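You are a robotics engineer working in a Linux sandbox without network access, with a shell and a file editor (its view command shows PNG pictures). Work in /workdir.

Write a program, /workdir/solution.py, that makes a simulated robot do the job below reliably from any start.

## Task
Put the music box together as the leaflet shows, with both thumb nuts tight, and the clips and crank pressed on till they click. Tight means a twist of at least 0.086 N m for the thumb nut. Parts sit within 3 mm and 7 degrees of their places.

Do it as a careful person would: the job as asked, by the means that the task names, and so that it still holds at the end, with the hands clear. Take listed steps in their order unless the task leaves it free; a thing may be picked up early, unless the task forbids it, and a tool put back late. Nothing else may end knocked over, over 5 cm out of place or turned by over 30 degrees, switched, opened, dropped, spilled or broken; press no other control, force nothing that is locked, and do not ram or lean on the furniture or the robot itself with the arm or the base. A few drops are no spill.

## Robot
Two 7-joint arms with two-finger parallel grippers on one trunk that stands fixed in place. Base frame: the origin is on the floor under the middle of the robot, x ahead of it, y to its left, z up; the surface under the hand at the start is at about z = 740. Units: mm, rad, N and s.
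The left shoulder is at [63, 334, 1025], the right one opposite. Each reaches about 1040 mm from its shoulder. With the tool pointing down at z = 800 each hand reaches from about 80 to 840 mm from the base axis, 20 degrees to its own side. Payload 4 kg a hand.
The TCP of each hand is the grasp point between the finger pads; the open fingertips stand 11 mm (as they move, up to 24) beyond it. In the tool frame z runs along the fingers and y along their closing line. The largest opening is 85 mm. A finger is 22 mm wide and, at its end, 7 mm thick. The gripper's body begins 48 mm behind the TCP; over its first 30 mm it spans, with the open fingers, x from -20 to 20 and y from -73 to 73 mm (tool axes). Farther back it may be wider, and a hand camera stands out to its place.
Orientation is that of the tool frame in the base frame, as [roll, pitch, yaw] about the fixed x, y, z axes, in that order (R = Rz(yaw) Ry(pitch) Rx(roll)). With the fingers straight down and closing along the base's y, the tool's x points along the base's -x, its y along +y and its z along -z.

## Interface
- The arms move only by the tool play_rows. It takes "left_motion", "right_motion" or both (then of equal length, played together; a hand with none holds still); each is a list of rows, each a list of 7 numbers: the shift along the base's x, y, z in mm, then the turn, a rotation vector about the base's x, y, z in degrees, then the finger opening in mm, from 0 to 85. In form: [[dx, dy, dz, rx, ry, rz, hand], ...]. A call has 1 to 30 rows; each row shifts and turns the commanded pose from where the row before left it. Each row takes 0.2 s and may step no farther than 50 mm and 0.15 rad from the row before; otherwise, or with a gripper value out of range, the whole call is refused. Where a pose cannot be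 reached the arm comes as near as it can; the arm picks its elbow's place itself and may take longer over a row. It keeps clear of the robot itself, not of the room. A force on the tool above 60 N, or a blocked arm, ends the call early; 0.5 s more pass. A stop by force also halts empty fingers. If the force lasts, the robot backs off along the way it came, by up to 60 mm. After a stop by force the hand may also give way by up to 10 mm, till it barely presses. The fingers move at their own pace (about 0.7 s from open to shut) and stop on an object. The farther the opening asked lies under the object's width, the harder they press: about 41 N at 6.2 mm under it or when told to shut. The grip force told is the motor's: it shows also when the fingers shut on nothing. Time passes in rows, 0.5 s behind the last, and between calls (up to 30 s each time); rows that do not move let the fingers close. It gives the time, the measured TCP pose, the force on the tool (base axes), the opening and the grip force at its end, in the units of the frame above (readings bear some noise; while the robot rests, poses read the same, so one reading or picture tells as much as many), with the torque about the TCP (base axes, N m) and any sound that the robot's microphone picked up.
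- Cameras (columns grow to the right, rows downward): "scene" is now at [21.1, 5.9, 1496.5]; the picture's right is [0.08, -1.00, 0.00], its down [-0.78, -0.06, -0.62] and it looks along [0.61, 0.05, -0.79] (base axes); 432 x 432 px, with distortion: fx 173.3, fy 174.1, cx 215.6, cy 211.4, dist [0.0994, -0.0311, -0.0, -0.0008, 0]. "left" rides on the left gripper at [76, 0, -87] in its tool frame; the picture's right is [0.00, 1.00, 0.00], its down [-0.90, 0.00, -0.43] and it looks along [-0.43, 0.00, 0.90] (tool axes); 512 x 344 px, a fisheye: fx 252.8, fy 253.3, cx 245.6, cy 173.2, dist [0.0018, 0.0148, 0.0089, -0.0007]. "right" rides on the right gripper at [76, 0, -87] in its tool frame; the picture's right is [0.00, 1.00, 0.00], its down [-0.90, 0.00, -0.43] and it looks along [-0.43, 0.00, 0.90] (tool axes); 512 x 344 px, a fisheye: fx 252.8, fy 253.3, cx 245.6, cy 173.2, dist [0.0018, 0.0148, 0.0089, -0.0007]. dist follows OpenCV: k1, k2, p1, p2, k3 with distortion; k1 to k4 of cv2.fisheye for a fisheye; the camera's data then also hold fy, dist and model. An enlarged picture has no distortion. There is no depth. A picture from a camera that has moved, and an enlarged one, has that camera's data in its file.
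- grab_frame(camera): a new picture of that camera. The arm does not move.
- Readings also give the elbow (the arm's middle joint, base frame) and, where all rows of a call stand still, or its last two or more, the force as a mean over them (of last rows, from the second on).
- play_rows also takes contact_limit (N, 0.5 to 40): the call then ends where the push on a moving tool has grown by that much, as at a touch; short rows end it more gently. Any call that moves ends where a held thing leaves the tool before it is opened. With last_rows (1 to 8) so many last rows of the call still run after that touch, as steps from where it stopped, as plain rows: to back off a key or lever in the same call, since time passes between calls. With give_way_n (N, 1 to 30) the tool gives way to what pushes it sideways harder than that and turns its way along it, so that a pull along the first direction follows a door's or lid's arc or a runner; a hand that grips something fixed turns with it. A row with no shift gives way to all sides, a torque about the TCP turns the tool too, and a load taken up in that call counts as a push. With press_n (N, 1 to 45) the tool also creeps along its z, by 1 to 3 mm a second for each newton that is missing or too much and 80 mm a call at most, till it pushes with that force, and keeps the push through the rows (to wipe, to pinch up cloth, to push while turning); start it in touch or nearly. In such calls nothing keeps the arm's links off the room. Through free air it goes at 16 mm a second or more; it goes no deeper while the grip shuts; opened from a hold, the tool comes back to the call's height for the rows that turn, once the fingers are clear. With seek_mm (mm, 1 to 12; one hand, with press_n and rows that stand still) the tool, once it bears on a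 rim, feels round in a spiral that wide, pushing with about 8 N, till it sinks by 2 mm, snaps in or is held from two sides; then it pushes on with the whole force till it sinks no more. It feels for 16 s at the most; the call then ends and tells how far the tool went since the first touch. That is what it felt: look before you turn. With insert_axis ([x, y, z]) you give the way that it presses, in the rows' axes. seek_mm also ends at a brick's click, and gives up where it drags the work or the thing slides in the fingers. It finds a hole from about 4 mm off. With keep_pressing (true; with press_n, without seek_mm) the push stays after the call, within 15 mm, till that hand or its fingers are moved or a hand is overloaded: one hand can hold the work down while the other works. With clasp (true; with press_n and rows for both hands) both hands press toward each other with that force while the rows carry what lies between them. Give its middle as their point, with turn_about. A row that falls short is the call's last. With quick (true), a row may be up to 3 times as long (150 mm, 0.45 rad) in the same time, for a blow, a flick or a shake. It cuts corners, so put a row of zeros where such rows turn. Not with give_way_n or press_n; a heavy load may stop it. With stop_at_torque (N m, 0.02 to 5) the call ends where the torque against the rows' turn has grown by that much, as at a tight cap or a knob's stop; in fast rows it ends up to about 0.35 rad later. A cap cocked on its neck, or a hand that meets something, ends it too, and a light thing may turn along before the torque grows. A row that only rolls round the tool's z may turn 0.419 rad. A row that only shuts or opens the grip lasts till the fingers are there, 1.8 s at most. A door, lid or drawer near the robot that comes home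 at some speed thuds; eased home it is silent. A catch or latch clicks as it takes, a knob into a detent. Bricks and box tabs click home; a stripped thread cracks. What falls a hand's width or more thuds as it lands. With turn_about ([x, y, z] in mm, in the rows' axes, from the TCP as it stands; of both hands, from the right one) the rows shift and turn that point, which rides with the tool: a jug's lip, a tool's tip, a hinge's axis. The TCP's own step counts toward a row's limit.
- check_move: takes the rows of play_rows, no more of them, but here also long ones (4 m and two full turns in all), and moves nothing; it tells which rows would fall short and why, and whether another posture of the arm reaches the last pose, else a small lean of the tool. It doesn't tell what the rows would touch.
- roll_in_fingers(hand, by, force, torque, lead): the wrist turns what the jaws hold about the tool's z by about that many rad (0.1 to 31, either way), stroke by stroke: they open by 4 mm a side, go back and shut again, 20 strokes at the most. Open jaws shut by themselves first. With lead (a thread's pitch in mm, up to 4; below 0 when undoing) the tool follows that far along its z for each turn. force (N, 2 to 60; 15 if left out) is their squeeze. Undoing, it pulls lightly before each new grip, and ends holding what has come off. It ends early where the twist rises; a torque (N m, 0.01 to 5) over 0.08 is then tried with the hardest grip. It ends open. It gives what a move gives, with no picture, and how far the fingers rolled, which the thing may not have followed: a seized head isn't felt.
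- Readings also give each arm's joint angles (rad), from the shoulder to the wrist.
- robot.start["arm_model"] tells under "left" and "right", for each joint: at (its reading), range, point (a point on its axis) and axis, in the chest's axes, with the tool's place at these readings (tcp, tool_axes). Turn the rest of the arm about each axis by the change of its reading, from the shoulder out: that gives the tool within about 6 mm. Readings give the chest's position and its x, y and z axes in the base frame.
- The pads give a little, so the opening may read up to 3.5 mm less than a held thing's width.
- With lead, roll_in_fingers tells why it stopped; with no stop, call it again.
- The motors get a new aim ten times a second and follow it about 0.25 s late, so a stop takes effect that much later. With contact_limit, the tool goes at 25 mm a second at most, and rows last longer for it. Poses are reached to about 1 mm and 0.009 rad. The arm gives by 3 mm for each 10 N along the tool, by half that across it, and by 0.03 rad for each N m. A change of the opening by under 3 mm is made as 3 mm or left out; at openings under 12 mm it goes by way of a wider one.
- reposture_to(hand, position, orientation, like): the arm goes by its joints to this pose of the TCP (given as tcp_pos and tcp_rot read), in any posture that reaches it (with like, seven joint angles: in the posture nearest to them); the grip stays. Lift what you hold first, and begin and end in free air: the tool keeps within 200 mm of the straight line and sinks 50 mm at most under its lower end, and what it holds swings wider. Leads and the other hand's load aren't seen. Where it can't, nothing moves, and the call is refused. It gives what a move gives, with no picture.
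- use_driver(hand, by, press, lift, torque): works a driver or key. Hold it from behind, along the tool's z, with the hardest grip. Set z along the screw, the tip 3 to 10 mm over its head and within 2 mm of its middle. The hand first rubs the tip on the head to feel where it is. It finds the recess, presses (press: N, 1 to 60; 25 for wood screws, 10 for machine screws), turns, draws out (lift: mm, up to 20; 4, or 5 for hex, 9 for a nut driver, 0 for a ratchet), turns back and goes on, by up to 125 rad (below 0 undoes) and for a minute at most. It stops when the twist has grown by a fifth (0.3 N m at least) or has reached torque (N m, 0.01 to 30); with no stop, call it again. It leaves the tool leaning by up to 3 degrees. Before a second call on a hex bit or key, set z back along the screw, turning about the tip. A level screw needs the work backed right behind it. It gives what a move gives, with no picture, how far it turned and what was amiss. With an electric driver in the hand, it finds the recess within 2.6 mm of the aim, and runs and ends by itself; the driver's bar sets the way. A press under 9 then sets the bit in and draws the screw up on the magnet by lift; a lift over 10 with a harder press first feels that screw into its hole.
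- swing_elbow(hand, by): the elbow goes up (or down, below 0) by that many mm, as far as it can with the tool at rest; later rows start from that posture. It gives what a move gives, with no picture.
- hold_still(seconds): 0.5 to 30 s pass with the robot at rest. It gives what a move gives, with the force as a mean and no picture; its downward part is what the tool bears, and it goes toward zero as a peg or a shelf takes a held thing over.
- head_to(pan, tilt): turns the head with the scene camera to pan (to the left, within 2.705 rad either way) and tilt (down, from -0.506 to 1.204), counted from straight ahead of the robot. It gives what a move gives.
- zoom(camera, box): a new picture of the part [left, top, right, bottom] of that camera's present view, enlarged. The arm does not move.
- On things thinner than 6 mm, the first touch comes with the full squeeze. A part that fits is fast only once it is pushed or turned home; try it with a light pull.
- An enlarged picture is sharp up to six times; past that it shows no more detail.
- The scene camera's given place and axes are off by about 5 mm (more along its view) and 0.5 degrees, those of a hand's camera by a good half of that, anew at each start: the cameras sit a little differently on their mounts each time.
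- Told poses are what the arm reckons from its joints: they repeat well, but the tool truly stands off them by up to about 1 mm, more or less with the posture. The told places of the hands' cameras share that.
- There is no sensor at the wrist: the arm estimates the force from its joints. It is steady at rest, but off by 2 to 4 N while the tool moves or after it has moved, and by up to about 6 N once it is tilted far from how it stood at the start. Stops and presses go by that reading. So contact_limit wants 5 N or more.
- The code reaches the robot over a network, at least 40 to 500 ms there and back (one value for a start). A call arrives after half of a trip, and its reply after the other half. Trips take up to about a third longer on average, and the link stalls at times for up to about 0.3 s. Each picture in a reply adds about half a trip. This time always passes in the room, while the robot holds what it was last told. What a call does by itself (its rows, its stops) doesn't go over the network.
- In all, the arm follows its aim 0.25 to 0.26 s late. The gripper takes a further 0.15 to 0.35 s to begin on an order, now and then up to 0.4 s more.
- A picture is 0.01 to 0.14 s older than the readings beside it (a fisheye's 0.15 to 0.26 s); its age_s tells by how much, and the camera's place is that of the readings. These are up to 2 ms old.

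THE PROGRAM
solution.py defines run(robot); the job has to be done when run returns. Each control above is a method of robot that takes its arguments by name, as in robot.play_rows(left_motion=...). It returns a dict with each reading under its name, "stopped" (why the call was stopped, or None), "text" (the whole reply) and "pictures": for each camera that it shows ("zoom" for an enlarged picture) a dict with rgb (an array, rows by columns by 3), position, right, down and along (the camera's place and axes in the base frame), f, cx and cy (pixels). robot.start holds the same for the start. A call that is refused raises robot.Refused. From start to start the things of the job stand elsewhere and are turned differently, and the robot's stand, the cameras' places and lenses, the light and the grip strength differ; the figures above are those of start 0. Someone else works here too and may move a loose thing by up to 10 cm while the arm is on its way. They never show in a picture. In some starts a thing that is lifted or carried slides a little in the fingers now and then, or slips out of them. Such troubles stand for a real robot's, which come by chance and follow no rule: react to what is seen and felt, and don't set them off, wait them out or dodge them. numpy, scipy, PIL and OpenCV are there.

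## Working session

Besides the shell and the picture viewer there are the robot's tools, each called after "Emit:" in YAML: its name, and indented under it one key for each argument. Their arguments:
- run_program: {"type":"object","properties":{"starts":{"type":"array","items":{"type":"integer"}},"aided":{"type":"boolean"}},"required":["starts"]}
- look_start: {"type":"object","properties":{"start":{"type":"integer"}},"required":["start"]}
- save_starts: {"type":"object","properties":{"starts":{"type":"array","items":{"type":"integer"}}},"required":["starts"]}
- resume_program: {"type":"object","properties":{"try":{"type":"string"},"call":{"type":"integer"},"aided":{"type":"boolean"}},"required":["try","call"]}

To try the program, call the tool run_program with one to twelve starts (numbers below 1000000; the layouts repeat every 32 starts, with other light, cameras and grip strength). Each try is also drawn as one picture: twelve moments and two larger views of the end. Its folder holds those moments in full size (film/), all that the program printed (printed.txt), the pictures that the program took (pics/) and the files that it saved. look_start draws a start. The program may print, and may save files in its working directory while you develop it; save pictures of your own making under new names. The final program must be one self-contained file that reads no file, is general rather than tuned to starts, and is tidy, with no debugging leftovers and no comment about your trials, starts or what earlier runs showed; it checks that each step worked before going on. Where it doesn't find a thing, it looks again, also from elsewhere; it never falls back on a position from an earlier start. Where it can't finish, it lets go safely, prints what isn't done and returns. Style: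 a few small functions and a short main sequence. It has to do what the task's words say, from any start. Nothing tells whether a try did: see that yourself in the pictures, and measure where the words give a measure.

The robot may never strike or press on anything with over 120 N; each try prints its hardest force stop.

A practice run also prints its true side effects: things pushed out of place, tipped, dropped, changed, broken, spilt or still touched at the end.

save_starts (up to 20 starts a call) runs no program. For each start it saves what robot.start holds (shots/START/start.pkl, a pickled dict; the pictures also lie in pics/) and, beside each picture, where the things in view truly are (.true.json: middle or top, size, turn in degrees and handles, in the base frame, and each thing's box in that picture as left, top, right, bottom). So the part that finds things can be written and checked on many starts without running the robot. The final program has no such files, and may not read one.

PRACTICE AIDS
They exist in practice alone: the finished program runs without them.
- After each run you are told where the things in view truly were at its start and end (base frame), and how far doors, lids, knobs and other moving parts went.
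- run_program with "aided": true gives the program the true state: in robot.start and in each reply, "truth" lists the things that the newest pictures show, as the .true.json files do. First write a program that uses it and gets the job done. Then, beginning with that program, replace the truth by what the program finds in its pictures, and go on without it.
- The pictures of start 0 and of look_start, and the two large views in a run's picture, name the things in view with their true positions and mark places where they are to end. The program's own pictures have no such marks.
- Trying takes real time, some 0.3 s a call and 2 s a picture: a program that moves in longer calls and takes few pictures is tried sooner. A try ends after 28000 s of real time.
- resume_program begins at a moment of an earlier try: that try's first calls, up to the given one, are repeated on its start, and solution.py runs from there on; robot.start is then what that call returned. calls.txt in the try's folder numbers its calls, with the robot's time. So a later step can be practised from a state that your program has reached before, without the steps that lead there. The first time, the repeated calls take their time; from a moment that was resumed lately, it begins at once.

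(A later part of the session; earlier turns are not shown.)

Emit:
run_program:
  starts: [0,2,7,10,14,6,8,9,12,16]
  aided: true

```text
start 0: the program ran to its end; ended at 1483 s after 533 calls; force stops 0; side effects: none; picture: runs/016_start0/film.png
truly, at the start (base frame, mm): pin cylinder middle [675.0, 388.0, 772.0], turned 5.0 degrees; comb block middle [500.0, 132.0, 758.0], turned 115.0 degrees; steel comb middle [500.0, 282.0, 759.0], turned -85.0 degrees; flywheel middle [460.0, -65.0, 767.0], turned -6.0 degrees; trinket drawer middle [503.0, -315.0, 764.0], turned -47.0 degrees; clear cover middle [715.0, -190.0, 789.0], turned 52.0 degrees; bearing clip middle [758.0, 312.0, 746.0], turned 167.0 degrees; bearing clip middle [499.0, 397.0, 754.0], turned 124.0 degrees; thumb nut middle [523.0, 479.0, 755.0], turned 147.0 degrees; thumb nut middle [426.0, 167.0, 752.0], turned -135.0 degrees; crank middle [581.0, -188.0, 763.0], turned 55.0 degrees; music box work board middle [600.0, 79.0, 758.0], turned -85.0 degrees; music box case middle [645.0, 83.0, 789.0], turned -85.0 degrees
truly, at the end (base frame, mm): pin cylinder middle [669.0, 52.0, 818.0], turned 5.0 degrees; comb block middle [616.0, 72.0, 804.0], turned 95.0 degrees; steel comb middle [627.0, 73.0, 817.0], turned -85.0 degrees; flywheel middle [617.0, 149.0, 813.0], turned 24.0 degrees; trinket drawer middle [605.0, 80.0, 769.0], turned -85.0 degrees; clear cover middle [648.0, 82.0, 828.0], turned -85.0 degrees; bearing clip middle [672.0, 23.0, 825.0], turned -85.0 degrees; bearing clip middle [663.0, 134.0, 825.0], turned 93.0 degrees; thumb nut middle [614.0, 96.0, 827.0], turned 143.0 degrees; thumb nut middle [618.0, 48.0, 827.0], turned 119.0 degrees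; crank middle [678.0, -47.0, 806.0], turned 5.0 degrees
The music box is put together.

start 2: the program ran to its end; ended at 1399 s after 490 calls; force stops 0; side effects: none; picture: runs/016_start2/film.png
truly, at the start (base frame, mm): pin cylinder middle [762.0, 317.0, 772.0], turned -2.0 degrees; comb block middle [515.0, 311.0, 758.0], turned 60.0 degrees; steel comb middle [576.0, 232.0, 759.0], turned -92.0 degrees; flywheel middle [512.0, -3.0, 767.0], turned 22.0 degrees; trinket drawer middle [521.0, -332.0, 765.0], turned -136.0 degrees; clear cover middle [800.0, -330.0, 788.0], turned -63.0 degrees; bearing clip middle [528.0, 451.0, 751.0], turned 88.0 degrees; bearing clip middle [811.0, 239.0, 754.0], turned 55.0 degrees; thumb nut middle [579.0, 164.0, 755.0], turned 5.0 degrees; thumb nut middle [527.0, 109.0, 755.0], turned -81.0 degrees; crank middle [654.0, -260.0, 763.0], turned -5.0 degrees; music box case middle [697.0, 18.0, 789.0], turned -92.0 degrees; music box work board middle [652.0, 19.0, 758.0], turned -92.0 degrees
truly, at the end (base frame, mm): pin cylinder middle [718.0, -20.0, 818.0], turned 178.0 degrees; comb block middle [668.0, 8.0, 804.0], turned 87.0 degrees; steel comb middle [678.0, 7.0, 817.0], turned -93.0 degrees; flywheel middle [679.0, 84.0, 813.0], turned 36.0 degrees; trinket drawer middle [658.0, 17.0, 769.0], turned -93.0 degrees; clear cover middle [701.0, 14.0, 828.0], turned -93.0 degrees; bearing clip middle [722.0, 63.0, 825.0], turned 86.0 degrees; bearing clip middle [717.0, -49.0, 825.0], turned 87.0 degrees; thumb nut middle [666.0, -16.0, 827.0], turned 21.0 degrees; thumb nut middle [668.0, 32.0, 827.0], turned 153.0 degrees; crank middle [714.0, -119.0, 806.0], turned -2.0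 degrees
Trying again: the left arm was stopped in row 6 (left hand): the held thing left the tool; the commanded pose is now the measured one.
The music box is put together.

start 7: the program ran to its end; ended at 1828 s after 681 calls; force stops 0; side effects: none; picture: runs/016_start7/film.png
truly, at the start (base frame, mm): pin cylinder middle [658.0, 246.0, 772.0], turned -5.0 degrees; comb block middle [396.0, 112.0, 758.0], turned 89.0 degrees; steel comb middle [468.0, 171.0, 759.0], turned -95.0 degrees; flywheel middle [475.0, -276.0, 767.0], turned -20.0 degrees; trinket drawer middle [447.0, -389.0, 767.0], turned -5.0 degrees; clear cover middle [649.0, -365.0, 789.0], turned 6.0 degrees; bearing clip middle [687.0, 26.0, 754.0], turned 49.0 degrees; bearing clip middle [601.0, 390.0, 748.0], turned 69.0 degrees; thumb nut middle [395.0, 379.0, 748.0], turned -164.0 degrees; thumb nut middle [408.0, 282.0, 755.0], turned 86.0 degrees; crank middle [517.0, -361.0, 763.0], turned -157.0 degrees; music box case middle [578.0, -49.0, 789.0], turned -95.0 degrees; music box work board middle [533.0, -46.0, 758.0], turned -95.0 degrees; music box leaflet middle [836.0, 7.0, 873.0], turned -100.0 degrees
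truly, at the end (base frame, mm): pin cylinder middle [596.0, -85.0, 818.0], turned -5.0 degrees; comb block middle [547.0, -56.0, 804.0], turned 85.0 degrees; steel comb middle [558.0, -56.0, 817.0], turned -95.0 degrees; flywheel middle [562.0, 20.0, 813.0], turned -2.0 degrees; trinket drawer middle [537.0, -47.0, 769.0], turned -95.0 degrees; clear cover middle [582.0, -50.0, 828.0], turned -95.0 degrees; bearing clip middle [604.0, -3.0, 825.0], turned 82.0 degrees; bearing clip middle [593.0, -114.0, 825.0], turned -95.0 degrees; thumb nut middle [544.0, -80.0, 827.0], turned -112.0 degrees; thumb nut middle [549.0, -32.0, 827.0], turned 137.0 degrees; crank middle [589.0, -185.0, 806.0], turned -5.0 degrees
Trying again: the left arm was stopped in row 16 (left hand): the held thing left the tool; the commanded pose is now the measured one.
Trying again: the bearing clip is not in its seat.
Trying again: the right arm was stopped in row 14 (right hand): the held thing left the tool; the commanded pose is now the measured one.
Trying again: the crank does not go in.
The music box is put together.

start 10: the program ran to its end; ended at 1888 s after 721 calls; force stops 0; side effects: none; picture: runs/016_start10/film.png
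truly, at the start (base frame, mm): pin cylinder middle [704.0, 227.0, 772.0], turned 3.0 degrees; comb block middle [482.0, -42.0, 758.0], turned -19.0 degrees; steel comb middle [526.0, 126.0, 759.0], turned -87.0 degrees; flywheel middle [515.0, -112.0, 767.0], turned -54.0 degrees; trinket drawer middle [533.0, -508.0, 761.0], turned -127.0 degrees; clear cover middle [690.0, -401.0, 789.0], turned 60.0 degrees; bearing clip middle [439.0, 142.0, 748.0], turned 11.0 degrees; bearing clip middle [525.0, 251.0, 754.0], turned -78.0 degrees; thumb nut middle [771.0, 91.0, 755.0], turned -9.0 degrees; thumb nut middle [507.0, 47.0, 755.0], turned 123.0 degrees; crank middle [528.0, -397.0, 763.0], turned 156.0 degrees; music box work board middle [621.0, -79.0, 758.0], turned -87.0 degrees; music box case middle [666.0, -77.0, 789.0], turned -87.0 degrees
truly, at the end (base frame, mm): pin cylinder middle [695.0, -109.0, 818.0], turned -1.0 degrees; comb block middle [644.0, -83.0, 804.0], turned -91.0 degrees; steel comb middle [655.0, -83.0, 817.0], turned -91.0 degrees; flywheel middle [653.0, -6.0, 813.0], turned -163.0 degrees; trinket drawer middle [634.0, -74.0, 769.0], turned -91.0 degrees; clear cover middle [677.0, -75.0, 828.0], turned -91.0 degrees; bearing clip middle [695.0, -138.0, 825.0], turned 89.0 degrees; bearing clip middle [697.0, -26.0, 825.0], turned 88.0 degrees; thumb nut middle [643.0, -107.0, 827.0], turned -64.0 degrees; thumb nut middle [644.0, -59.0, 827.0], turned 119.0 degrees; crank middle [694.0, -208.0, 806.0], turned -1.0 degrees
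Trying again: the bearing clip is not in its seat.
Trying again: the left arm does not get there.
Trying again: the left arm does not get there.
Trying again: the left arm does not get there.
Trying again: the fingers missed the bearing clip.
Trying again: the right arm was stopped in row 12 (right hand): the held thing left the tool; the commanded pose is now the measured one.
Trying again: the thumb nut is not in the fingers.
The music box is put together.

start 14: the program ran to its end; ended at 2111 s after 704 calls; force stops 0; side effects: none; picture: runs/016_start14/film.png
truly, at the start (base frame, mm): pin cylinder middle [710.0, 228.0, 772.0], turned -2.0 degrees; comb block middle [450.0, 192.0, 758.0], turned 88.0 degrees; steel comb middle [524.0, 143.0, 759.0], turned -92.0 degrees; flywheel middle [765.0, -284.0, 759.0], turned 50.0 degrees; trinket drawer middle [485.0, -437.0, 765.0], turned -173.0 degrees; clear cover middle [625.0, -424.0, 789.0], turned 99.0 degrees; bearing clip middle [483.0, 255.0, 754.0], turned 153.0 degrees; bearing clip middle [764.0, 329.0, 754.0], turned -42.0 degrees; thumb nut middle [630.0, 74.0, 755.0], turned -169.0 degrees; thumb nut middle [739.0, 101.0, 755.0], turned 101.0 degrees; crank middle [744.0, -348.0, 755.0], turned -95.0 degrees; music box case middle [646.0, -71.0, 789.0], turned -92.0 degrees; music box work board middle [601.0, -70.0, 758.0], turned -92.0 degrees
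truly, at the end (base frame, mm): pin cylinder middle [671.0, -106.0, 818.0], turned -2.0 degrees; comb block middle [620.0, -79.0, 804.0], turned 88.0 degrees; steel comb middle [631.0, -80.0, 817.0], turned -92.0 degrees; flywheel middle [631.0, -3.0, 813.0], turned 35.0 degrees; trinket drawer middle [610.0, -71.0, 769.0], turned -92.0 degrees; clear cover middle [655.0, -72.0, 828.0], turned -92.0 degrees; bearing clip middle [670.0, -135.0, 825.0], turned -91.0 degrees; bearing clip middle [674.0, -23.0, 825.0], turned 88.0 degrees; thumb nut middle [621.0, -55.0, 827.0], turned -176.0 degrees; thumb nut middle [619.0, -103.0, 827.0], turned -76.0 degrees; crank middle [668.0, -205.0, 806.0], turned -2.0 degrees
Trying again: the fingers missed the bearing clip.
Trying again: the right arm was stopped in row 6 (right hand): the held thing left the tool; the commanded pose is now the measured one.
Trying again: the right arm was stopped in row 5 (right hand): the held thing left the tool; the commanded pose is now the measured one.
Trying again: the crank does not go in.
Trying again: the crank does not go in.
The music box is put together.

start 6: the program ran to its end; ended at 1678 s after 582 calls; force stops 0; side effects: none; picture: runs/016_start6/film.png
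truly, at the start (base frame, mm): pin cylinder middle [703.0, 346.0, 772.0], turned 0.0 degrees; comb block middle [546.0, 358.0, 758.0], turned -130.0 degrees; steel comb middle [520.0, 254.0, 759.0], turned -90.0 degrees; flywheel middle [429.0, 51.0, 759.0], turned -4.0 degrees; trinket drawer middle [748.0, -302.0, 761.0], turned 164.0 degrees; clear cover middle [638.0, -323.0, 789.0], turned 89.0 degrees; bearing clip middle [465.0, 327.0, 754.0], turned 111.0 degrees; bearing clip middle [716.0, 208.0, 754.0], turned -131.0 degrees; thumb nut middle [527.0, 168.0, 755.0], turned 13.0 degrees; thumb nut middle [519.0, 447.0, 755.0], turned 126.0 degrees; crank middle [474.0, -237.0, 763.0], turned -41.0 degrees; music box case middle [649.0, 44.0, 789.0], turned -90.0 degrees; music box work board middle [604.0, 44.0, 758.0], turned -90.0 degrees
truly, at the end (base frame, mm): pin cylinder middle [657.0, 10.0, 818.0], turned -176.0 degrees; comb block middle [604.0, 32.0, 804.0], turned -86.0 degrees; steel comb middle [614.0, 32.0, 817.0], turned -86.0 degrees; flywheel middle [606.0, 109.0, 813.0], turned -45.0 degrees; trinket drawer middle [749.0, -303.0, 761.0], turned 164.0 degrees; clear cover middle [638.0, -323.0, 789.0], turned 89.0 degrees; bearing clip middle [659.0, -18.0, 825.0], turned -86.0 degrees; bearing clip middle [651.0, 93.0, 825.0], turned 93.0 degrees; thumb nut middle [602.0, 56.0, 827.0], turned 62.0 degrees; thumb nut middle [605.0, 8.0, 827.0], turned 128.0 degrees; crank middle [475.0, -237.0, 763.0], turned -41.0 degrees
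Trying again: the bearing clip is not in its seat.
Trying again: the bearing clip is no longer where it was.
Trying again: the bearing clip does not go in.
Trying again: no hand can get at the trinket drawer as it lies.
Trying again: no hand can get at the trinket drawer as it lies.
Trying again: no hand can get at the trinket drawer as it lies.
Trying again: no hand can get at the trinket drawer as it lies.
Trying again: no hand can get at the trinket drawer as it lies.
Trying again: no hand can get at the trinket drawer as it lies.
Trying again: no hand can get at the trinket drawer as it lies.
Trying again: no hand can get at the trinket drawer as it lies.
Trying again: no hand can get at the trinket drawer as it lies.
Stopped: no hand can get at the trinket drawer as it lies. Not fitted: trinket drawer, crank, clear cover.

start 8: the program ran to its end; ended at 2476 s after 1047 calls; force stops 0; side effects: none; picture: runs/016_start8/film.png
truly, at the start (base frame, mm): pin cylinder middle [755.0, 242.0, 772.0], turned 3.0 degrees; comb block middle [522.0, -83.0, 758.0], turned 43.0 degrees; steel comb middle [576.0, 143.0, 759.0], turned -88.0 degrees; flywheel middle [507.0, -200.0, 759.0], turned 48.0 degrees; trinket drawer middle [565.0, -386.0, 761.0], turned 173.0 degrees; clear cover middle [837.0, -390.0, 789.0], turned -177.0 degrees; bearing clip middle [801.0, 343.0, 754.0], turned -29.0 degrees; bearing clip middle [528.0, 26.0, 754.0], turned 153.0 degrees; thumb nut middle [667.0, 201.0, 755.0], turned -65.0 degrees; thumb nut middle [734.0, 370.0, 751.0], turned -17.0 degrees; crank middle [669.0, -343.0, 763.0], turned 154.0 degrees; music box work board middle [668.0, -63.0, 758.0], turned -88.0 degrees
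truly, at the end (base frame, mm): pin cylinder middle [740.0, -97.0, 818.0], turned 0.0 degrees; comb block middle [688.0, -72.0, 804.0], turned 91.0 degrees; steel comb middle [699.0, -72.0, 817.0], turned -89.0 degrees; flywheel middle [695.0, 5.0, 813.0], turned -28.0 degrees; trinket drawer middle [678.0, -65.0, 769.0], turned -89.0 degrees; clear cover middle [723.0, -64.0, 828.0], turned -89.0 degrees; bearing clip middle [741.0, -124.0, 824.0], turned -89.0 degrees; bearing clip middle [739.0, -14.0, 825.0], turned 90.0 degrees; thumb nut middle [688.0, -49.0, 827.0], turned -158.0 degrees; thumb nut middle [688.0, -97.0, 827.0], turned -31.0 degrees; crank middle [741.0, -196.0, 806.0], turned 0.0 degrees
Trying again: the pin cylinder is no longer where it was.
Trying again: the pin cylinder is no longer where it was.
Trying again: the pin cylinder is no longer where it was.
Trying again: the pin cylinder is no longer where it was.
Trying again: the pin cylinder is no longer where it was.
Trying again: the right arm does not get there.
Trying again: the right arm was stopped in row 30 (right hand): the held thing left the tool; the commanded pose is now the measured one.
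Trying again: the bearing clip does not go in.
The bearing clip looks home, but has given no sign that it is fast.
Trying again: the right arm was stopped in row 6 (right hand): the held thing left the tool; the commanded pose is now the measured one.
Trying again: the comb block is no longer where it was.
Trying again: the thumb nut is no longer where it was.
Trying again: the right arm was stopped in row 8 (right hand): the held thing left the tool; the commanded pose is now the measured one.
Trying again: the trinket drawer does not go in.
Trying again: the trinket drawer does not go in.
Trying again: the right arm was stopped in row 6 (right hand): the held thing left the tool; the commanded pose is now the measured one.
The music box is put together.

start 9: the program ran to its end; ended at 2010 s after 799 calls; force stops 0; side effects: none; picture: runs/016_start9/film.png
truly, at the start (base frame, mm): pin cylinder middle [666.0, 299.0, 772.0], turned 1.0 degrees; comb block middle [736.0, 230.0, 756.0], turned -126.0 degrees; steel comb middle [484.0, 204.0, 759.0], turned -89.0 degrees; flywheel middle [747.0, -36.0, 759.0], turned 110.0 degrees; trinket drawer middle [472.0, -410.0, 761.0], turned -141.0 degrees; clear cover middle [670.0, -353.0, 789.0], turned 108.0 degrees; bearing clip middle [420.0, 108.0, 754.0], turned -2.0 degrees; bearing clip middle [399.0, 356.0, 752.0], turned -179.0 degrees; thumb nut middle [584.0, 222.0, 755.0], turned -141.0 degrees; thumb nut middle [657.0, 176.0, 755.0], turned 157.0 degrees; crank middle [464.0, -276.0, 763.0], turned 166.0 degrees; music box case middle [617.0, -4.0, 789.0], turned -89.0 degrees; music box work board middle [572.0, -5.0, 758.0], turned -89.0 degrees
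truly, at the end (base frame, mm): pin cylinder middle [650.0, -34.0, 818.0], turned -179.0 degrees; comb block middle [598.0, -9.0, 804.0], turned -89.0 degrees; steel comb middle [609.0, -10.0, 817.0], turned -89.0 degrees; flywheel middle [604.0, 67.0, 813.0], turned -160.0 degrees; trinket drawer middle [587.0, -2.0, 769.0], turned -89.0 degrees; clear cover middle [632.0, -1.0, 828.0], turned -89.0 degrees; bearing clip middle [649.0, 49.0, 825.0], turned 91.0 degrees; bearing clip middle [650.0, -63.0, 825.0], turned 91.0 degrees; thumb nut middle [598.0, -34.0, 827.0], turned -161.0 degrees; thumb nut middle [597.0, 14.0, 827.0], turned -13.0 degrees; crank middle [653.0, -133.0, 806.0], turned 1.0 degrees
Trying again: the trinket drawer does not go in.
Trying again: the trinket drawer does not go in.
Trying again: the right arm was stopped in row 5 (right hand): the held thing left the tool; the commanded pose is now the measured one.
Trying again: the trinket drawer does not go in.
Trying again: the trinket drawer is no longer where it was.
Trying again: the trinket drawer is not in the fingers.
The music box is put together.

start 12: the program ran to its end; ended at 1429 s after 468 calls; force stops 0; side effects: none; picture: runs/016_start12/film.png
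truly, at the start (base frame, mm): pin cylinder middle [695.0, 354.0, 772.0], turned -1.0 degrees; comb block middle [482.0, 50.0, 758.0], turned 144.0 degrees; steel comb middle [511.0, 265.0, 759.0], turned -91.0 degrees; flywheel middle [762.0, 110.0, 759.0], turned -7.0 degrees; trinket drawer middle [463.0, -353.0, 761.0], turned -175.0 degrees; clear cover middle [698.0, -324.0, 788.0], turned -2.0 degrees; bearing clip middle [777.0, 179.0, 748.0], turned -10.0 degrees; bearing clip middle [451.0, 401.0, 754.0], turned -64.0 degrees; thumb nut middle [545.0, 469.0, 755.0], turned 100.0 degrees; thumb nut middle [642.0, 255.0, 755.0], turned -81.0 degrees; crank middle [569.0, -245.0, 763.0], turned 68.0 degrees; music box work board middle [592.0, 54.0, 758.0], turned -91.0 degrees; music box case middle [637.0, 53.0, 789.0], turned -91.0 degrees
truly, at the end (base frame, mm): pin cylinder middle [656.0, 19.0, 818.0], turned -1.0 degrees; comb block middle [605.0, 45.0, 804.0], turned -91.0 degrees; steel comb middle [616.0, 44.0, 817.0], turned -91.0 degrees; flywheel middle [614.0, 122.0, 813.0], turned -52.0 degrees; trinket drawer middle [595.0, 53.0, 769.0], turned -91.0 degrees; clear cover middle [640.0, 51.0, 828.0], turned -91.0 degrees; bearing clip middle [656.0, -10.0, 825.0], turned 90.0 degrees; bearing clip middle [658.0, 102.0, 825.0], turned 89.0 degrees; thumb nut middle [605.0, 69.0, 827.0], turned -15.0 degrees; thumb nut middle [604.0, 21.0, 827.0], turned -78.0 degrees; crank middle [655.0, -80.0, 806.0], turned -1.0 degrees
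Trying again: the comb block is no longer where it was.
The music box is put together.

start 16: the program ran to its end; ended at 1690 s after 686 calls; force stops 0; side effects: none; picture: runs/016_start16/film.png
truly, at the start (base frame, mm): pin cylinder middle [687.0, 347.0, 772.0], turned -2.0 degrees; comb block middle [733.0, 192.0, 758.0], turned -109.0 degrees; steel comb middle [501.0, 262.0, 759.0], turned -92.0 degrees; flywheel middle [430.0, 145.0, 767.0], turned 175.0 degrees; trinket drawer middle [517.0, -278.0, 765.0], turned -14.0 degrees; clear cover middle [723.0, -309.0, 787.0], turned -125.0 degrees; bearing clip middle [587.0, 370.0, 754.0], turned -3.0 degrees; bearing clip middle [541.0, 354.0, 754.0], turned 69.0 degrees; thumb nut middle [526.0, 184.0, 755.0], turned -17.0 degrees; thumb nut middle [631.0, 479.0, 748.0], turned 171.0 degrees; crank middle [475.0, -369.0, 752.0], turned -74.0 degrees; music box case middle [623.0, 48.0, 789.0], turned -92.0 degrees; music box work board middle [578.0, 49.0, 758.0], turned -92.0 degrees
truly, at the end (base frame, mm): pin cylinder middle [649.0, 18.0, 818.0], turned -2.0 degrees; comb block middle [598.0, 44.0, 804.0], turned -92.0 degrees; steel comb middle [608.0, 44.0, 817.0], turned -92.0 degrees; flywheel middle [608.0, 121.0, 813.0], turned -51.0 degrees; trinket drawer middle [588.0, 52.0, 769.0], turned -92.0 degrees; clear cover middle [632.0, 52.0, 828.0], turned -92.0 degrees; bearing clip middle [648.0, -12.0, 825.0], turned 90.0 degrees; bearing clip middle [651.0, 100.0, 825.0], turned 87.0 degrees; thumb nut middle [598.0, 68.0, 827.0], turned -131.0 degrees; thumb nut middle [597.0, 20.0, 827.0], turned 105.0 degrees; crank middle [646.0, -82.0, 806.0],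 turned -2.0 degrees
Trying again: the bearing clip does not go in.
Trying again: the trinket drawer does not go in.
The music box is put together.
```

```bash
cd /workdir; ls; ls runs | tail -30; wc -l src/*.py
```

```text
base0.py
bias.py
build.py
cal0.pkl
data
dbg.py
dd.py
dev.py
dv.py
ed.py
ev.sh
fixdata.py
gt.py
keep
lg.sh
m_all.py
m_case.py
m_cov.py
m_cov2.py
m_cov3.py
m_cyl.py
m_drop.py
m_drop2.py
m_f.py
m_fing.py
m_fix.py
m_g.py
m_parts.py
m_parts2.py
m_plan.py
m_scenes.py
m_t.py
mont.py
pecks.py
pics
runs
scores.py
seeks.py
shots
slips.py
solution.py
src
start0
t.py
t2.py
tab.py
v
x1.py
x2.py
x_collect.py
009_start0
010_start0
011_start0
012_start0
012_start18
013_start18
014_start0
014_start10
014_start14
014_start2
014_start3
014_start7
015_start0
015_start1
015_start10
015_start14
015_start2
015_start4
015_start5
015_start7
016_start0
016_start10
016_start12
016_start14
016_start16
016_start2
016_start6
016_start7
016_start8
016_start9
  328 src/10_geometry.py
  137 src/20_parts.py
  258 src/30_vision.py
  166 src/40_arms.py
  181 src/50_planning.py
  199 src/60_bench.py
  446 src/70_skills.py
 1715 total
```

```bash
cd /workdir; cat src/70_skills.py
```

```text
# ---------------------------------------------------------------- taking and carrying

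HOVER = 45
GIVE = 0.15     # how far the arm gives for each newton
PITCH = 1.0     # of the studs' thread
TIGHT = 0.15    # N m, with a margin over what the task asks for


@dataclass(eq=False)
class Hold:
    """A part in a hand."""
    arm: Arm
    part: Part
    grasp: np.ndarray   # the tool's pose in the part's frame
    width: float
    fast: bool = False  # whether the part needs no more than to sit in its seat

    def load(self):
        cloud = self.part.kind.shape.cloud
        return apply(inv(self.grasp), cloud[::len(cloud) // 400 + 1])

    def holds(self):
        """Whether the part is still between the fingers; notes where that puts it."""
        self.part.pose = self.arm.pose @ inv(self.grasp)
        return self.arm.read('finger_gap') > 2 and self.arm.read('grip_force') > 10


def look(bench):
    """Measures how the held part sits in the fingers."""
    hold, kind = bench.hold, bench.hold.part.kind
    if not hold.holds():
        raise Trouble(f'the {kind.name} is not in the fingers')
    expected = hold.part.pose
    views = behind([hold.arm.picture(hold.part.middle, kind.shape.radius + 4)], bench.screens(1, hold.part))
    pose, score = fit(kind.shape, expected, views, (1.5, 1.5, 1, 0.7, 0.5, 0.4, 0.4), (3, 3, 3, 1, 1, 1))
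    for turned, shifted in ((8, 3), (25, 6)):
        pose, score = best([(pose, score + 0.04), match(kind.shape, expected, views, [turned] * 3 + [shifted] * 3, fine=0.4)])
        if score > 0.66:
            break
    if score < 0.52:
        raise Trouble(f'the {kind.name} sits badly in the fingers')
    hold.grasp = inv(kind.like(pose, expected)) @ views[0].tool


def grip(bench, part, arm, grasp, width):
    """Comes down on a part, looks once more and shuts the fingers on it."""
    kind, terrain, tool = part.kind, Terrain(bench.things(part)), part.pose @ grasp
    play = min((7, 5, PLAY), key=lambda play: min(terrain.crowding(raised(tool, [1]), width, play)[0], 10 * play) - play / 100)
    bench.travel(arm, backed(tool, HOVER), width + 2 * play)
    views = behind([arm.picture(part.middle, kind.shape.radius + 8)], bench.screens(-2, part))
    pose, score = match(kind.shape, part.pose, views, (2, 2, 2, 2, 2, 0.8), fine=0.5)
    part.measured = False
    if score < 0.55:
        raise Trouble(f'the {kind.name} is no longer where it was')
    part.pose = kind.like(pose, part.pose)
    arm.glide(backed(part.pose @ grasp, 30))
    if arm.feel(part.pose @ grasp) > 3:
        raise Trouble(f'the fingers do not get down round the {kind.name}')
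    arm.set_gap(0)
    if abs(arm.read('finger_gap') - width) > 4:
        arm.set_gap(max(width, arm.read('finger_gap')) + 2 * PLAY)
        raise Trouble(f'the fingers missed the {kind.name}')
    bench.hold = Hold(arm, part, inv(part.pose) @ arm.pose, width)


def lift(arm):
    arm.feel(backed(arm.pose, 30), 15)


def pick_up(bench):
    """Lifts the gripped part, aslant if it lies on the table under an overhang, and measures how it is held."""
    hold = bench.hold
    shifts = np.multiply.outer((0, 12, 24) if hold.part.middle[2] < 35 else [0], spins(8)[:, :3, 0]).reshape(-1, 3)
    tools = frame(shifts) @ backed(hold.arm.pose, 30)
    room = Terrain(bench.things(hold.part)).room(tools, np.vstack([*hand_points(hold.width, 0), hold.load()]), 2)
    hold.arm.feel(tools[np.argmax(np.minimum(room, 0))], 15)
    look(bench)


def let_go(bench):
    """Opens the fingers, if they hold something, and lifts them clear."""
    hold, bench.hold = bench.hold, None
    if hold:
        hold.holds()
        hold.arm.set_gap(max(hold.width + 2 * PLAY, hold.arm.read('finger_gap') + 3))
        lift(hold.arm)


def set_down(bench, rest):
    hold = bench.hold
    bench.travel(hold.arm, raised(rest, 30) @ hold.grasp)
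    with suppress(Trouble):
        look(bench)
        hold.arm.glide(raised(rest, 20) @ hold.grasp)
    hold.arm.feel(raised(rest, -2) @ hold.grasp)
    let_go(bench)


def unload(bench):
    """Sets the held part down on a free place, or takes note that it has fallen."""
    hold, arm, part = bench.hold, bench.hold.arm, bench.hold.part
    terrain = Terrain(bench.things(part))
    if hold.holds():
        rests = (rests_for(part.kind, terrain, part.pose)[:, None] @ part.kind.twins).reshape(-1, 4, 4)
        tools, bench.offered = raised(rests, 3) @ hold.grasp, None
        set_down(bench, rests[np.argmin(np.minimum(terrain.effort(arm, tools, hold.width), 10 + arm.strain(tools) + tools[:, 2, 2]))])
    else:
        bench.hold, part.pose = None, raised(part.pose, -terrain.room(part.pose, part.kind.shape.cloud, 0))


def recover(bench):
    """Gets the hands empty and off the work after a step has gone wrong."""
    for arm in bench.busy:
        lift(arm)
    if bench.hold:
        unload(bench)
    if any(part.measured for part in bench.parts):
        bench.find_case()


# ---------------------------------------------------------------- fitting

@dataclass(eq=False)
class Seat:
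    """Where on the case a part belongs."""
    kind: Kind
    pose: np.ndarray
    inward: np.ndarray      # the way that the part goes in
    depth: float            # how far out it first meets its seat
    short: float            # how far out the hand that brings it leaves off
    fasten: object          # what does the rest
    button: tuple = None    # the point of the part that is pushed on
    wipe: tuple = None      # the step by which it feels to and fro for its way in, if it is not to feel all round
    aside: tuple = (0, 0, 0)    # how far to either side a second and a third try are aimed
    spins: tuple = (0,)     # by how many degrees it may be turned about its z

    def out(self, distance):
        return frame(np.multiply.outer(distance, -self.inward))

    def goals(self, distance):
        return self.out(distance) @ self.pose @ turn(Z, self.spins)

    def unfit(self, grasps):
        """The cost of grasps for this seat: a nut has to lie on the tool's axis and stand out of the fingers."""
        if self.kind is not NUT:
            return 0
        middle = inv(grasps)[..., :3, 3]
        return (beyond(norm(middle[..., :2]), 0, 2.2) + beyond(norm(grasps[..., :2, 2]), 0, 0.09)
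                + beyond(tip_of(22) - middle[..., 2], 5, 7.2))

    def costs(self, bench, terrain):
        """How hard it is to bring the part in, for each goal, arm and grasp."""
        cost = np.mean([[efforts(bench.arms, terrain, self.kind, bench.case @ goal) for goal in self.goals(distance)]
                        for distance in (self.short, self.depth + 12)], 0).min(1) + self.unfit(grasps_of(self.kind)[0])
        cost[:, [arm.outward * self.inward[1] > 0 for arm in bench.arms]] = np.inf
        return cost + (np.array(self.spins)[:, None, None] / 40) ** 2


@contextmanager
def steadied(bench, worker):
    """Meanwhile the other hand holds the case down, by the clip on its own side."""
    arm, = (arm for arm in bench.arms if arm is not worker)
    terrain = Terrain([*bench.things(), (HAND, worker.pose)])
    tools = touches(apply(bench.case, np.array([*POSTS[arm.outward < 0], 85.5])), -Z)
    tools = tools[arm.outward * tools[:, 1, 2] < -0.45]
    tool = tools[np.argmin(terrain.effort(arm, raised(tools, 8), 0, 0))]
    arm.set_gap(0)
    bench.fixtures.append((HAND, tool))
    try:
        arm.glide(*route(arm, terrain, raised(tool, 8)))
        arm.feel(raised(tool, -3))
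        arm.press(-Z, 40)
        arm.press(-Z, 40, GIVE * (arm.base[:3, :3] @ arm.read('force')) * (1, 1, 0), keep_pressing=True)
        yield
    finally:
        bench.fixtures.pop()
        arm.glide(raised(arm.pose, 30), pace=8)
        arm.glide(frame((0, 150 * arm.outward, 80)) @ arm.pose)
        arm.go_home()


def line_up(bench, seat, end):
    """Brings the held part by sight to 3 mm before its seat, on its way to a pose on the case."""
    hold, arm = bench.hold, bench.hold.arm
    for _ in range(2):
        look(bench)
        case = bench.sight_case([arm.picture(apply(bench.case, end[:3, 3]), 110)])
        start = case @ seat.out(seat.depth - seat.short + 3) @ end @ hold.grasp
        if norm((start - arm.pose)[:3, 3]) > 20:
            bench.travel(arm, seat.out(9) @ start)
        arm.glide(start, pace=8)
    if seat.unfit(hold.grasp) == np.inf:
        raise Trouble(f'the {seat.kind.name} has slid in the fingers')


def feel_in(bench, seat):
    """Feels the lined-up part into its seat, or draws it back again; tells whether it is in."""
    hold, arm, axes = bench.hold, bench.hold.arm, bench.case[:3, :3]
    start, inward, way = arm.pose, axes @ seat.inward, seat.depth - seat.short + 3

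    def gone():
        return dot((arm.pose - start)[:3, 3], inward)

    arm.play(frame((way + 1) * inward) @ start, pace=2, pause=2, contact_limit=7)
    for steps in (0, -1, -1, -1, 4, 1, 1) if np.any(seat.wipe) else ():
        if gone() < min(way - 2.2, 12) and hold.holds():
            arm.press(inward, 9, steps * (axes @ seat.wipe))
    for force in (10, 14):
        if gone() < way - 2.2 and hold.holds() and seat.wipe is None:
            arm.press(inward, force, seek_mm=2.5)
        elif 12 < gone() < way - 2.2:
            arm.feel(frame((way - gone()) * inward) @ arm.pose, force)
    inside = hold.holds() and gone() > way - 2.2 and norm(np.cross((arm.pose - start)[:3, 3], inward)) < 5.5
    if not inside or gone() > way + 2:
        arm.glide(frame(((way if inside else -4) - gone()) * inward) @ arm.pose, pace=4)
    return inside


def insert(bench, seat, end):
    for side in (0, 1, -1):
        line_up(bench, seat, frame(side * np.array(seat.aside)) @ end)
        if feel_in(bench, seat):
            return
    raise Trouble(f'the {seat.kind.name} does not go in')


def bear_on(arm, inward, forces):
    """Presses harder and harder till something clicks, and eases off."""
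    for force in forces:
        if not arm.link.clicked:
            arm.press(inward, force)
    arm.press(inward, 4)


def push(bench, seat, hold, forces):
    """Pushes on a part with the shut fingers."""
    arm, inward, terrain = hold.arm, bench.case[:3, :3] @ seat.inward, Terrain(bench.things())
    here, home = (apply(pose, np.array(seat.button)) for pose in (hold.part.pose, bench.case @ seat.pose))
    tools, out = touches(home, inward), max(dot(home - here, inward), 2.5)
    cost = sum(terrain.effort(arm, frame(-(out + gap) * inward) @ tools, 0, 0) for gap in (5, 10))
    tool = tools[np.argmin(cost + apart(tools, arm.pose) / 150)]
    bench.travel(arm, frame(-(out + 10) * inward) @ tool)
    if arm.feel(frame(6 * inward) @ tool) > 2.5:
        bear_on(arm, inward, forces)
    arm.glide(frame(-20 * inward) @ arm.pose, pace=6)


def leave(bench, seat, hold):
    """For parts that their weight keeps in place."""
    if not bench.hold:
        bench.offered = None
        raise Trouble(f'the {seat.kind.name} does not sit right')
    let_go(bench)


def push_on(bench, seat, hold):
    """Lets a part go and pushes it on with the fingertips till it clicks."""
    let_go(bench)
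    if not bench.link.clicked:
        push(bench, seat, hold, (20, 33, 45, 45))


def press_on(bench, seat, hold):
    """The same, after a first try in the grip, with less force than would make the fingers slide."""
    if bench.hold:
        bear_on(hold.arm, bench.case[:3, :3] @ seat.inward, (16, 24))
    push_on(bench, seat, hold)


def slide_home(bench, seat, hold):
    forces = [12] if bench.hold else [25]
    let_go(bench)
    push(bench, seat, hold, forces)


def screw_down(bench, seat, hold):
    """Turns a nut down its stud till it is tight, after backing it off if this is not the first go."""
    arm, stopped = hold.arm, None
    if not bench.hold:
        grip(bench, hold.part, arm, hold.grasp, hold.width)
        bench.link.call('roll_in_fingers', hand=arm.name, by=-8, lead=-PITCH, force=40)
    for _ in range(3):
        stopped = stopped or bench.link.call('roll_in_fingers', hand=arm.name, by=20, lead=PITCH, torque=TIGHT)['stopped']
    hold.fast = 'torque' in str(stopped)
    let_go(bench)


def sits_home(bench, seat, hold):
    """Looks, from a second side if in doubt, whether a part is all the way in its seat."""
    arm, part, kind, cloud = hold.arm, hold.part, seat.kind, apply(seat.pose, seat.kind.shape.cloud)
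    point = apply(bench.case, cloud[~CASE.contains(cloud)].mean(0))
    for doubt in (np.full(3, 2), 2 + np.abs(seat.inward) * seat.depth / 3):
        views = bench.hand_pictures(point, max(kind.shape.radius + 14, 55), part, arm)
        case = bench.sight_case([*views, arm.picture(apply(bench.case, 45 * Z), 130)])
        home = kind.like(case @ seat.pose, part.pose)
        pose, score = match(kind.shape, home, behind(views, bench.screens(-1, part)), (3, 3, 3, *doubt), fine=0.5)
        part.pose = kind.like(pose, home) if score > 0.5 else home
        shift = (part.pose - home)[:3, 3] @ case[:3, :3]
        out = -dot(shift, seat.inward) if score > 0.5 and norm(np.cross(shift, seat.inward)) < 4.5 else np.inf
        if out < 2.5 and apart(part.pose, home) < 6:
            return True
        bench.poor_eyes.append(views[0].eye)
    if out > seat.depth - 2:
        bench.offered = None
        raise Trouble(f'the {kind.name} is not in its seat')
    return False


def secure(bench, seat, hold, end=None):
    """Puts a part in, if it is still held, and fastens it; the case is held down against a push from the side."""
    with nullcontext() if seat.inward[2] else steadied(bench, hold.arm):
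        bench.link.clicked = False
        if bench.hold:
            insert(bench, seat, end)
        seat.fasten(bench, seat, hold)


def mount(bench, seat, end):
    """Brings the held part to a pose on the case, and fastens it."""
    hold, arm = bench.hold, bench.hold.arm
    bench.travel(arm, raised(bench.case @ end, 105 - apply(end, seat.kind.shape.cloud)[:, 2].min()) @ hold.grasp)
    bench.offered, bench.link.clicked, hold.fast = hold, False, seat.kind not in (CLIP, CRANK, NUT)
    look(bench)
    bench.sight_case([arm.picture(apply(bench.case, end[:3, 3]), 150)])
    bench.travel(arm, bench.case @ seat.out(seat.depth - seat.short + 12) @ end @ hold.grasp)
    secure(bench, seat, hold, end)


def finish(bench, seat):
    """Works on the part in a seat till it is heard or seen to be home."""
    hold = bench.offered
    for tries in itertools.count():
        home = bench.link.clicked or sits_home(bench, seat, hold)
        if tries == 2 or bench.link.clicked or home and hold.fast:
            break
        bench.clear()
        secure(bench, seat, hold)
    if not home:
        raise Stuck(f'the {seat.kind.name} does not go home')
    if not bench.link.clicked and not hold.fast:
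        print(f'The {seat.kind.name} looks home, but has given no sign that it is fast.')
    bench.offered, hold.part.pose, hold.part.measured, hold.part.fitted = None, bench.case @ seat.pose, True, True
    return hold


def choose(bench, seat):
    """The loose part that is easiest to bring to a seat, and its next move."""
    options = []
    for part in (part for part in bench.parts if part.kind is seat.kind and not part.fitted):
        terrain, goals = Terrain(bench.things(part)), bench.case @ seat.goals(seat.short)
        options.append((part, plan(bench.arms, terrain, seat.kind, part.pose, goals, seat.costs(bench, terrain))))
    if not options:
        raise Trouble(f'the {seat.kind.name} is nowhere to be seen')
    part, move = min(options, key=lambda option: option[1].cost)
    if move.cost == np.inf:
        part.measured = False
        raise Trouble(f'no hand can get at the {seat.kind.name} as it lies')
    return part, move


def fill(bench, seat):
    """Takes a part to a seat, by way of rests if it has to be turned over or change hands, and mounts it."""
    for _ in range(7):
        if bench.offered:
            return finish(bench, seat)
        bench.locate(seat.kind)
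        part, move = choose(bench, seat)
        grip(bench, part, move.arm, move.grasp, move.width)
        pick_up(bench)
        if move.last:
            mount(bench, seat, inv(bench.case) @ move.end)
        else:
            set_down(bench, move.end)
    raise Trouble(f'the {seat.kind.name} does not come to lie well')


# ---------------------------------------------------------------- the job

SEATS = [
    Seat(CYLINDER, frame((18, -6, 70)), -Z, 10, 0, leave),
    *(Seat(CLIP, frame((*post, 68.5)), -Z, 7.5, 2.5, press_on, (0, 0, 17), (0.7, 0, 0)) for post in POSTS),
    Seat(FLYWHEEL, frame((*BUSH, 46)), -Z, 16, 0, leave),
    Seat(BLOCK, frame((-34, -8, 56)), -Z, 36, 0, leave),
    Seat(COMB, frame((-34, -8, 66)), -Z, 16, 7, leave),
    *(Seat(NUT, frame((*stud, 79.5)), -Z, 10, 6, screw_down) for stud in STUDS),
    Seat(DRAWER, frame((-68, 0, 10.4)), X, 66, 31, slide_home, (-18.2, 0, 12), (0, 1.2, 0), (0, 0, 1.3)),
    Seat(CRANK, frame((18, -112.5, 70), np.column_stack([-Z, X, -Y])), Y, 12.5, 2.5, push_on, (0, 0, 17.2), (0, 0, 0), (1.3, 0, 0),
         (0, -15, 15, -30, 30)),
    Seat(COVER, frame(39 * Z), -Z, 50, 0, leave)]


def insist(bench, step, *arguments):
    """Does a step; after a mishap it frees the hands and begins that step again."""
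    mishap, bench.poor_eyes = None, []
    for _ in range(10):
        try:
            if mishap:
                print(f'Trying again: {mishap}.')
                recover(bench)
            return step(bench, *arguments)
        except Stuck:
            raise
        except Trouble as trouble:
            mishap = trouble
    raise mishap


def survey(bench):
    """Finds the kit, and measures where each of its parts lies."""
    insist(bench, Bench.find_board)
    bench.sort_out(bench.head_pictures(), 0.53)
    for arm in bench.arms:
        insist(bench, Bench.align, arm)
    for kind in KIT:
        insist(bench, Bench.locate, kind)


def press_again(bench, done):
    """After something has popped off: presses on what has clicked before, and strikes off what has left its seat."""
    bench.link.popped = False
    for seat in [seat for seat in done if seat.kind in (CLIP, CRANK)]:
        try:
            sits_home(bench, seat, done[seat])
            bench.clear()
            secure(bench, seat, done[seat])
        except Trouble:
            part = done.pop(seat).part
            part.fitted = part.measured = False


def run(robot):
    bench, done = Bench(robot), {}
    try:
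        survey(bench)
        while seat := next((seat for seat in SEATS if seat not in done), None):
            done[seat] = insist(bench, fill, seat)
            if bench.link.popped:
                press_again(bench, done)
        print('The music box is put together.')
    except Trouble as trouble:
        print(f'Stopped: {trouble}. Not fitted: {", ".join(seat.kind.name for seat in SEATS if seat not in done)}.')
        with suppress(Trouble):
            recover(bench)
    with suppress(Trouble):
        let_go(bench)
        bench.clear()
```

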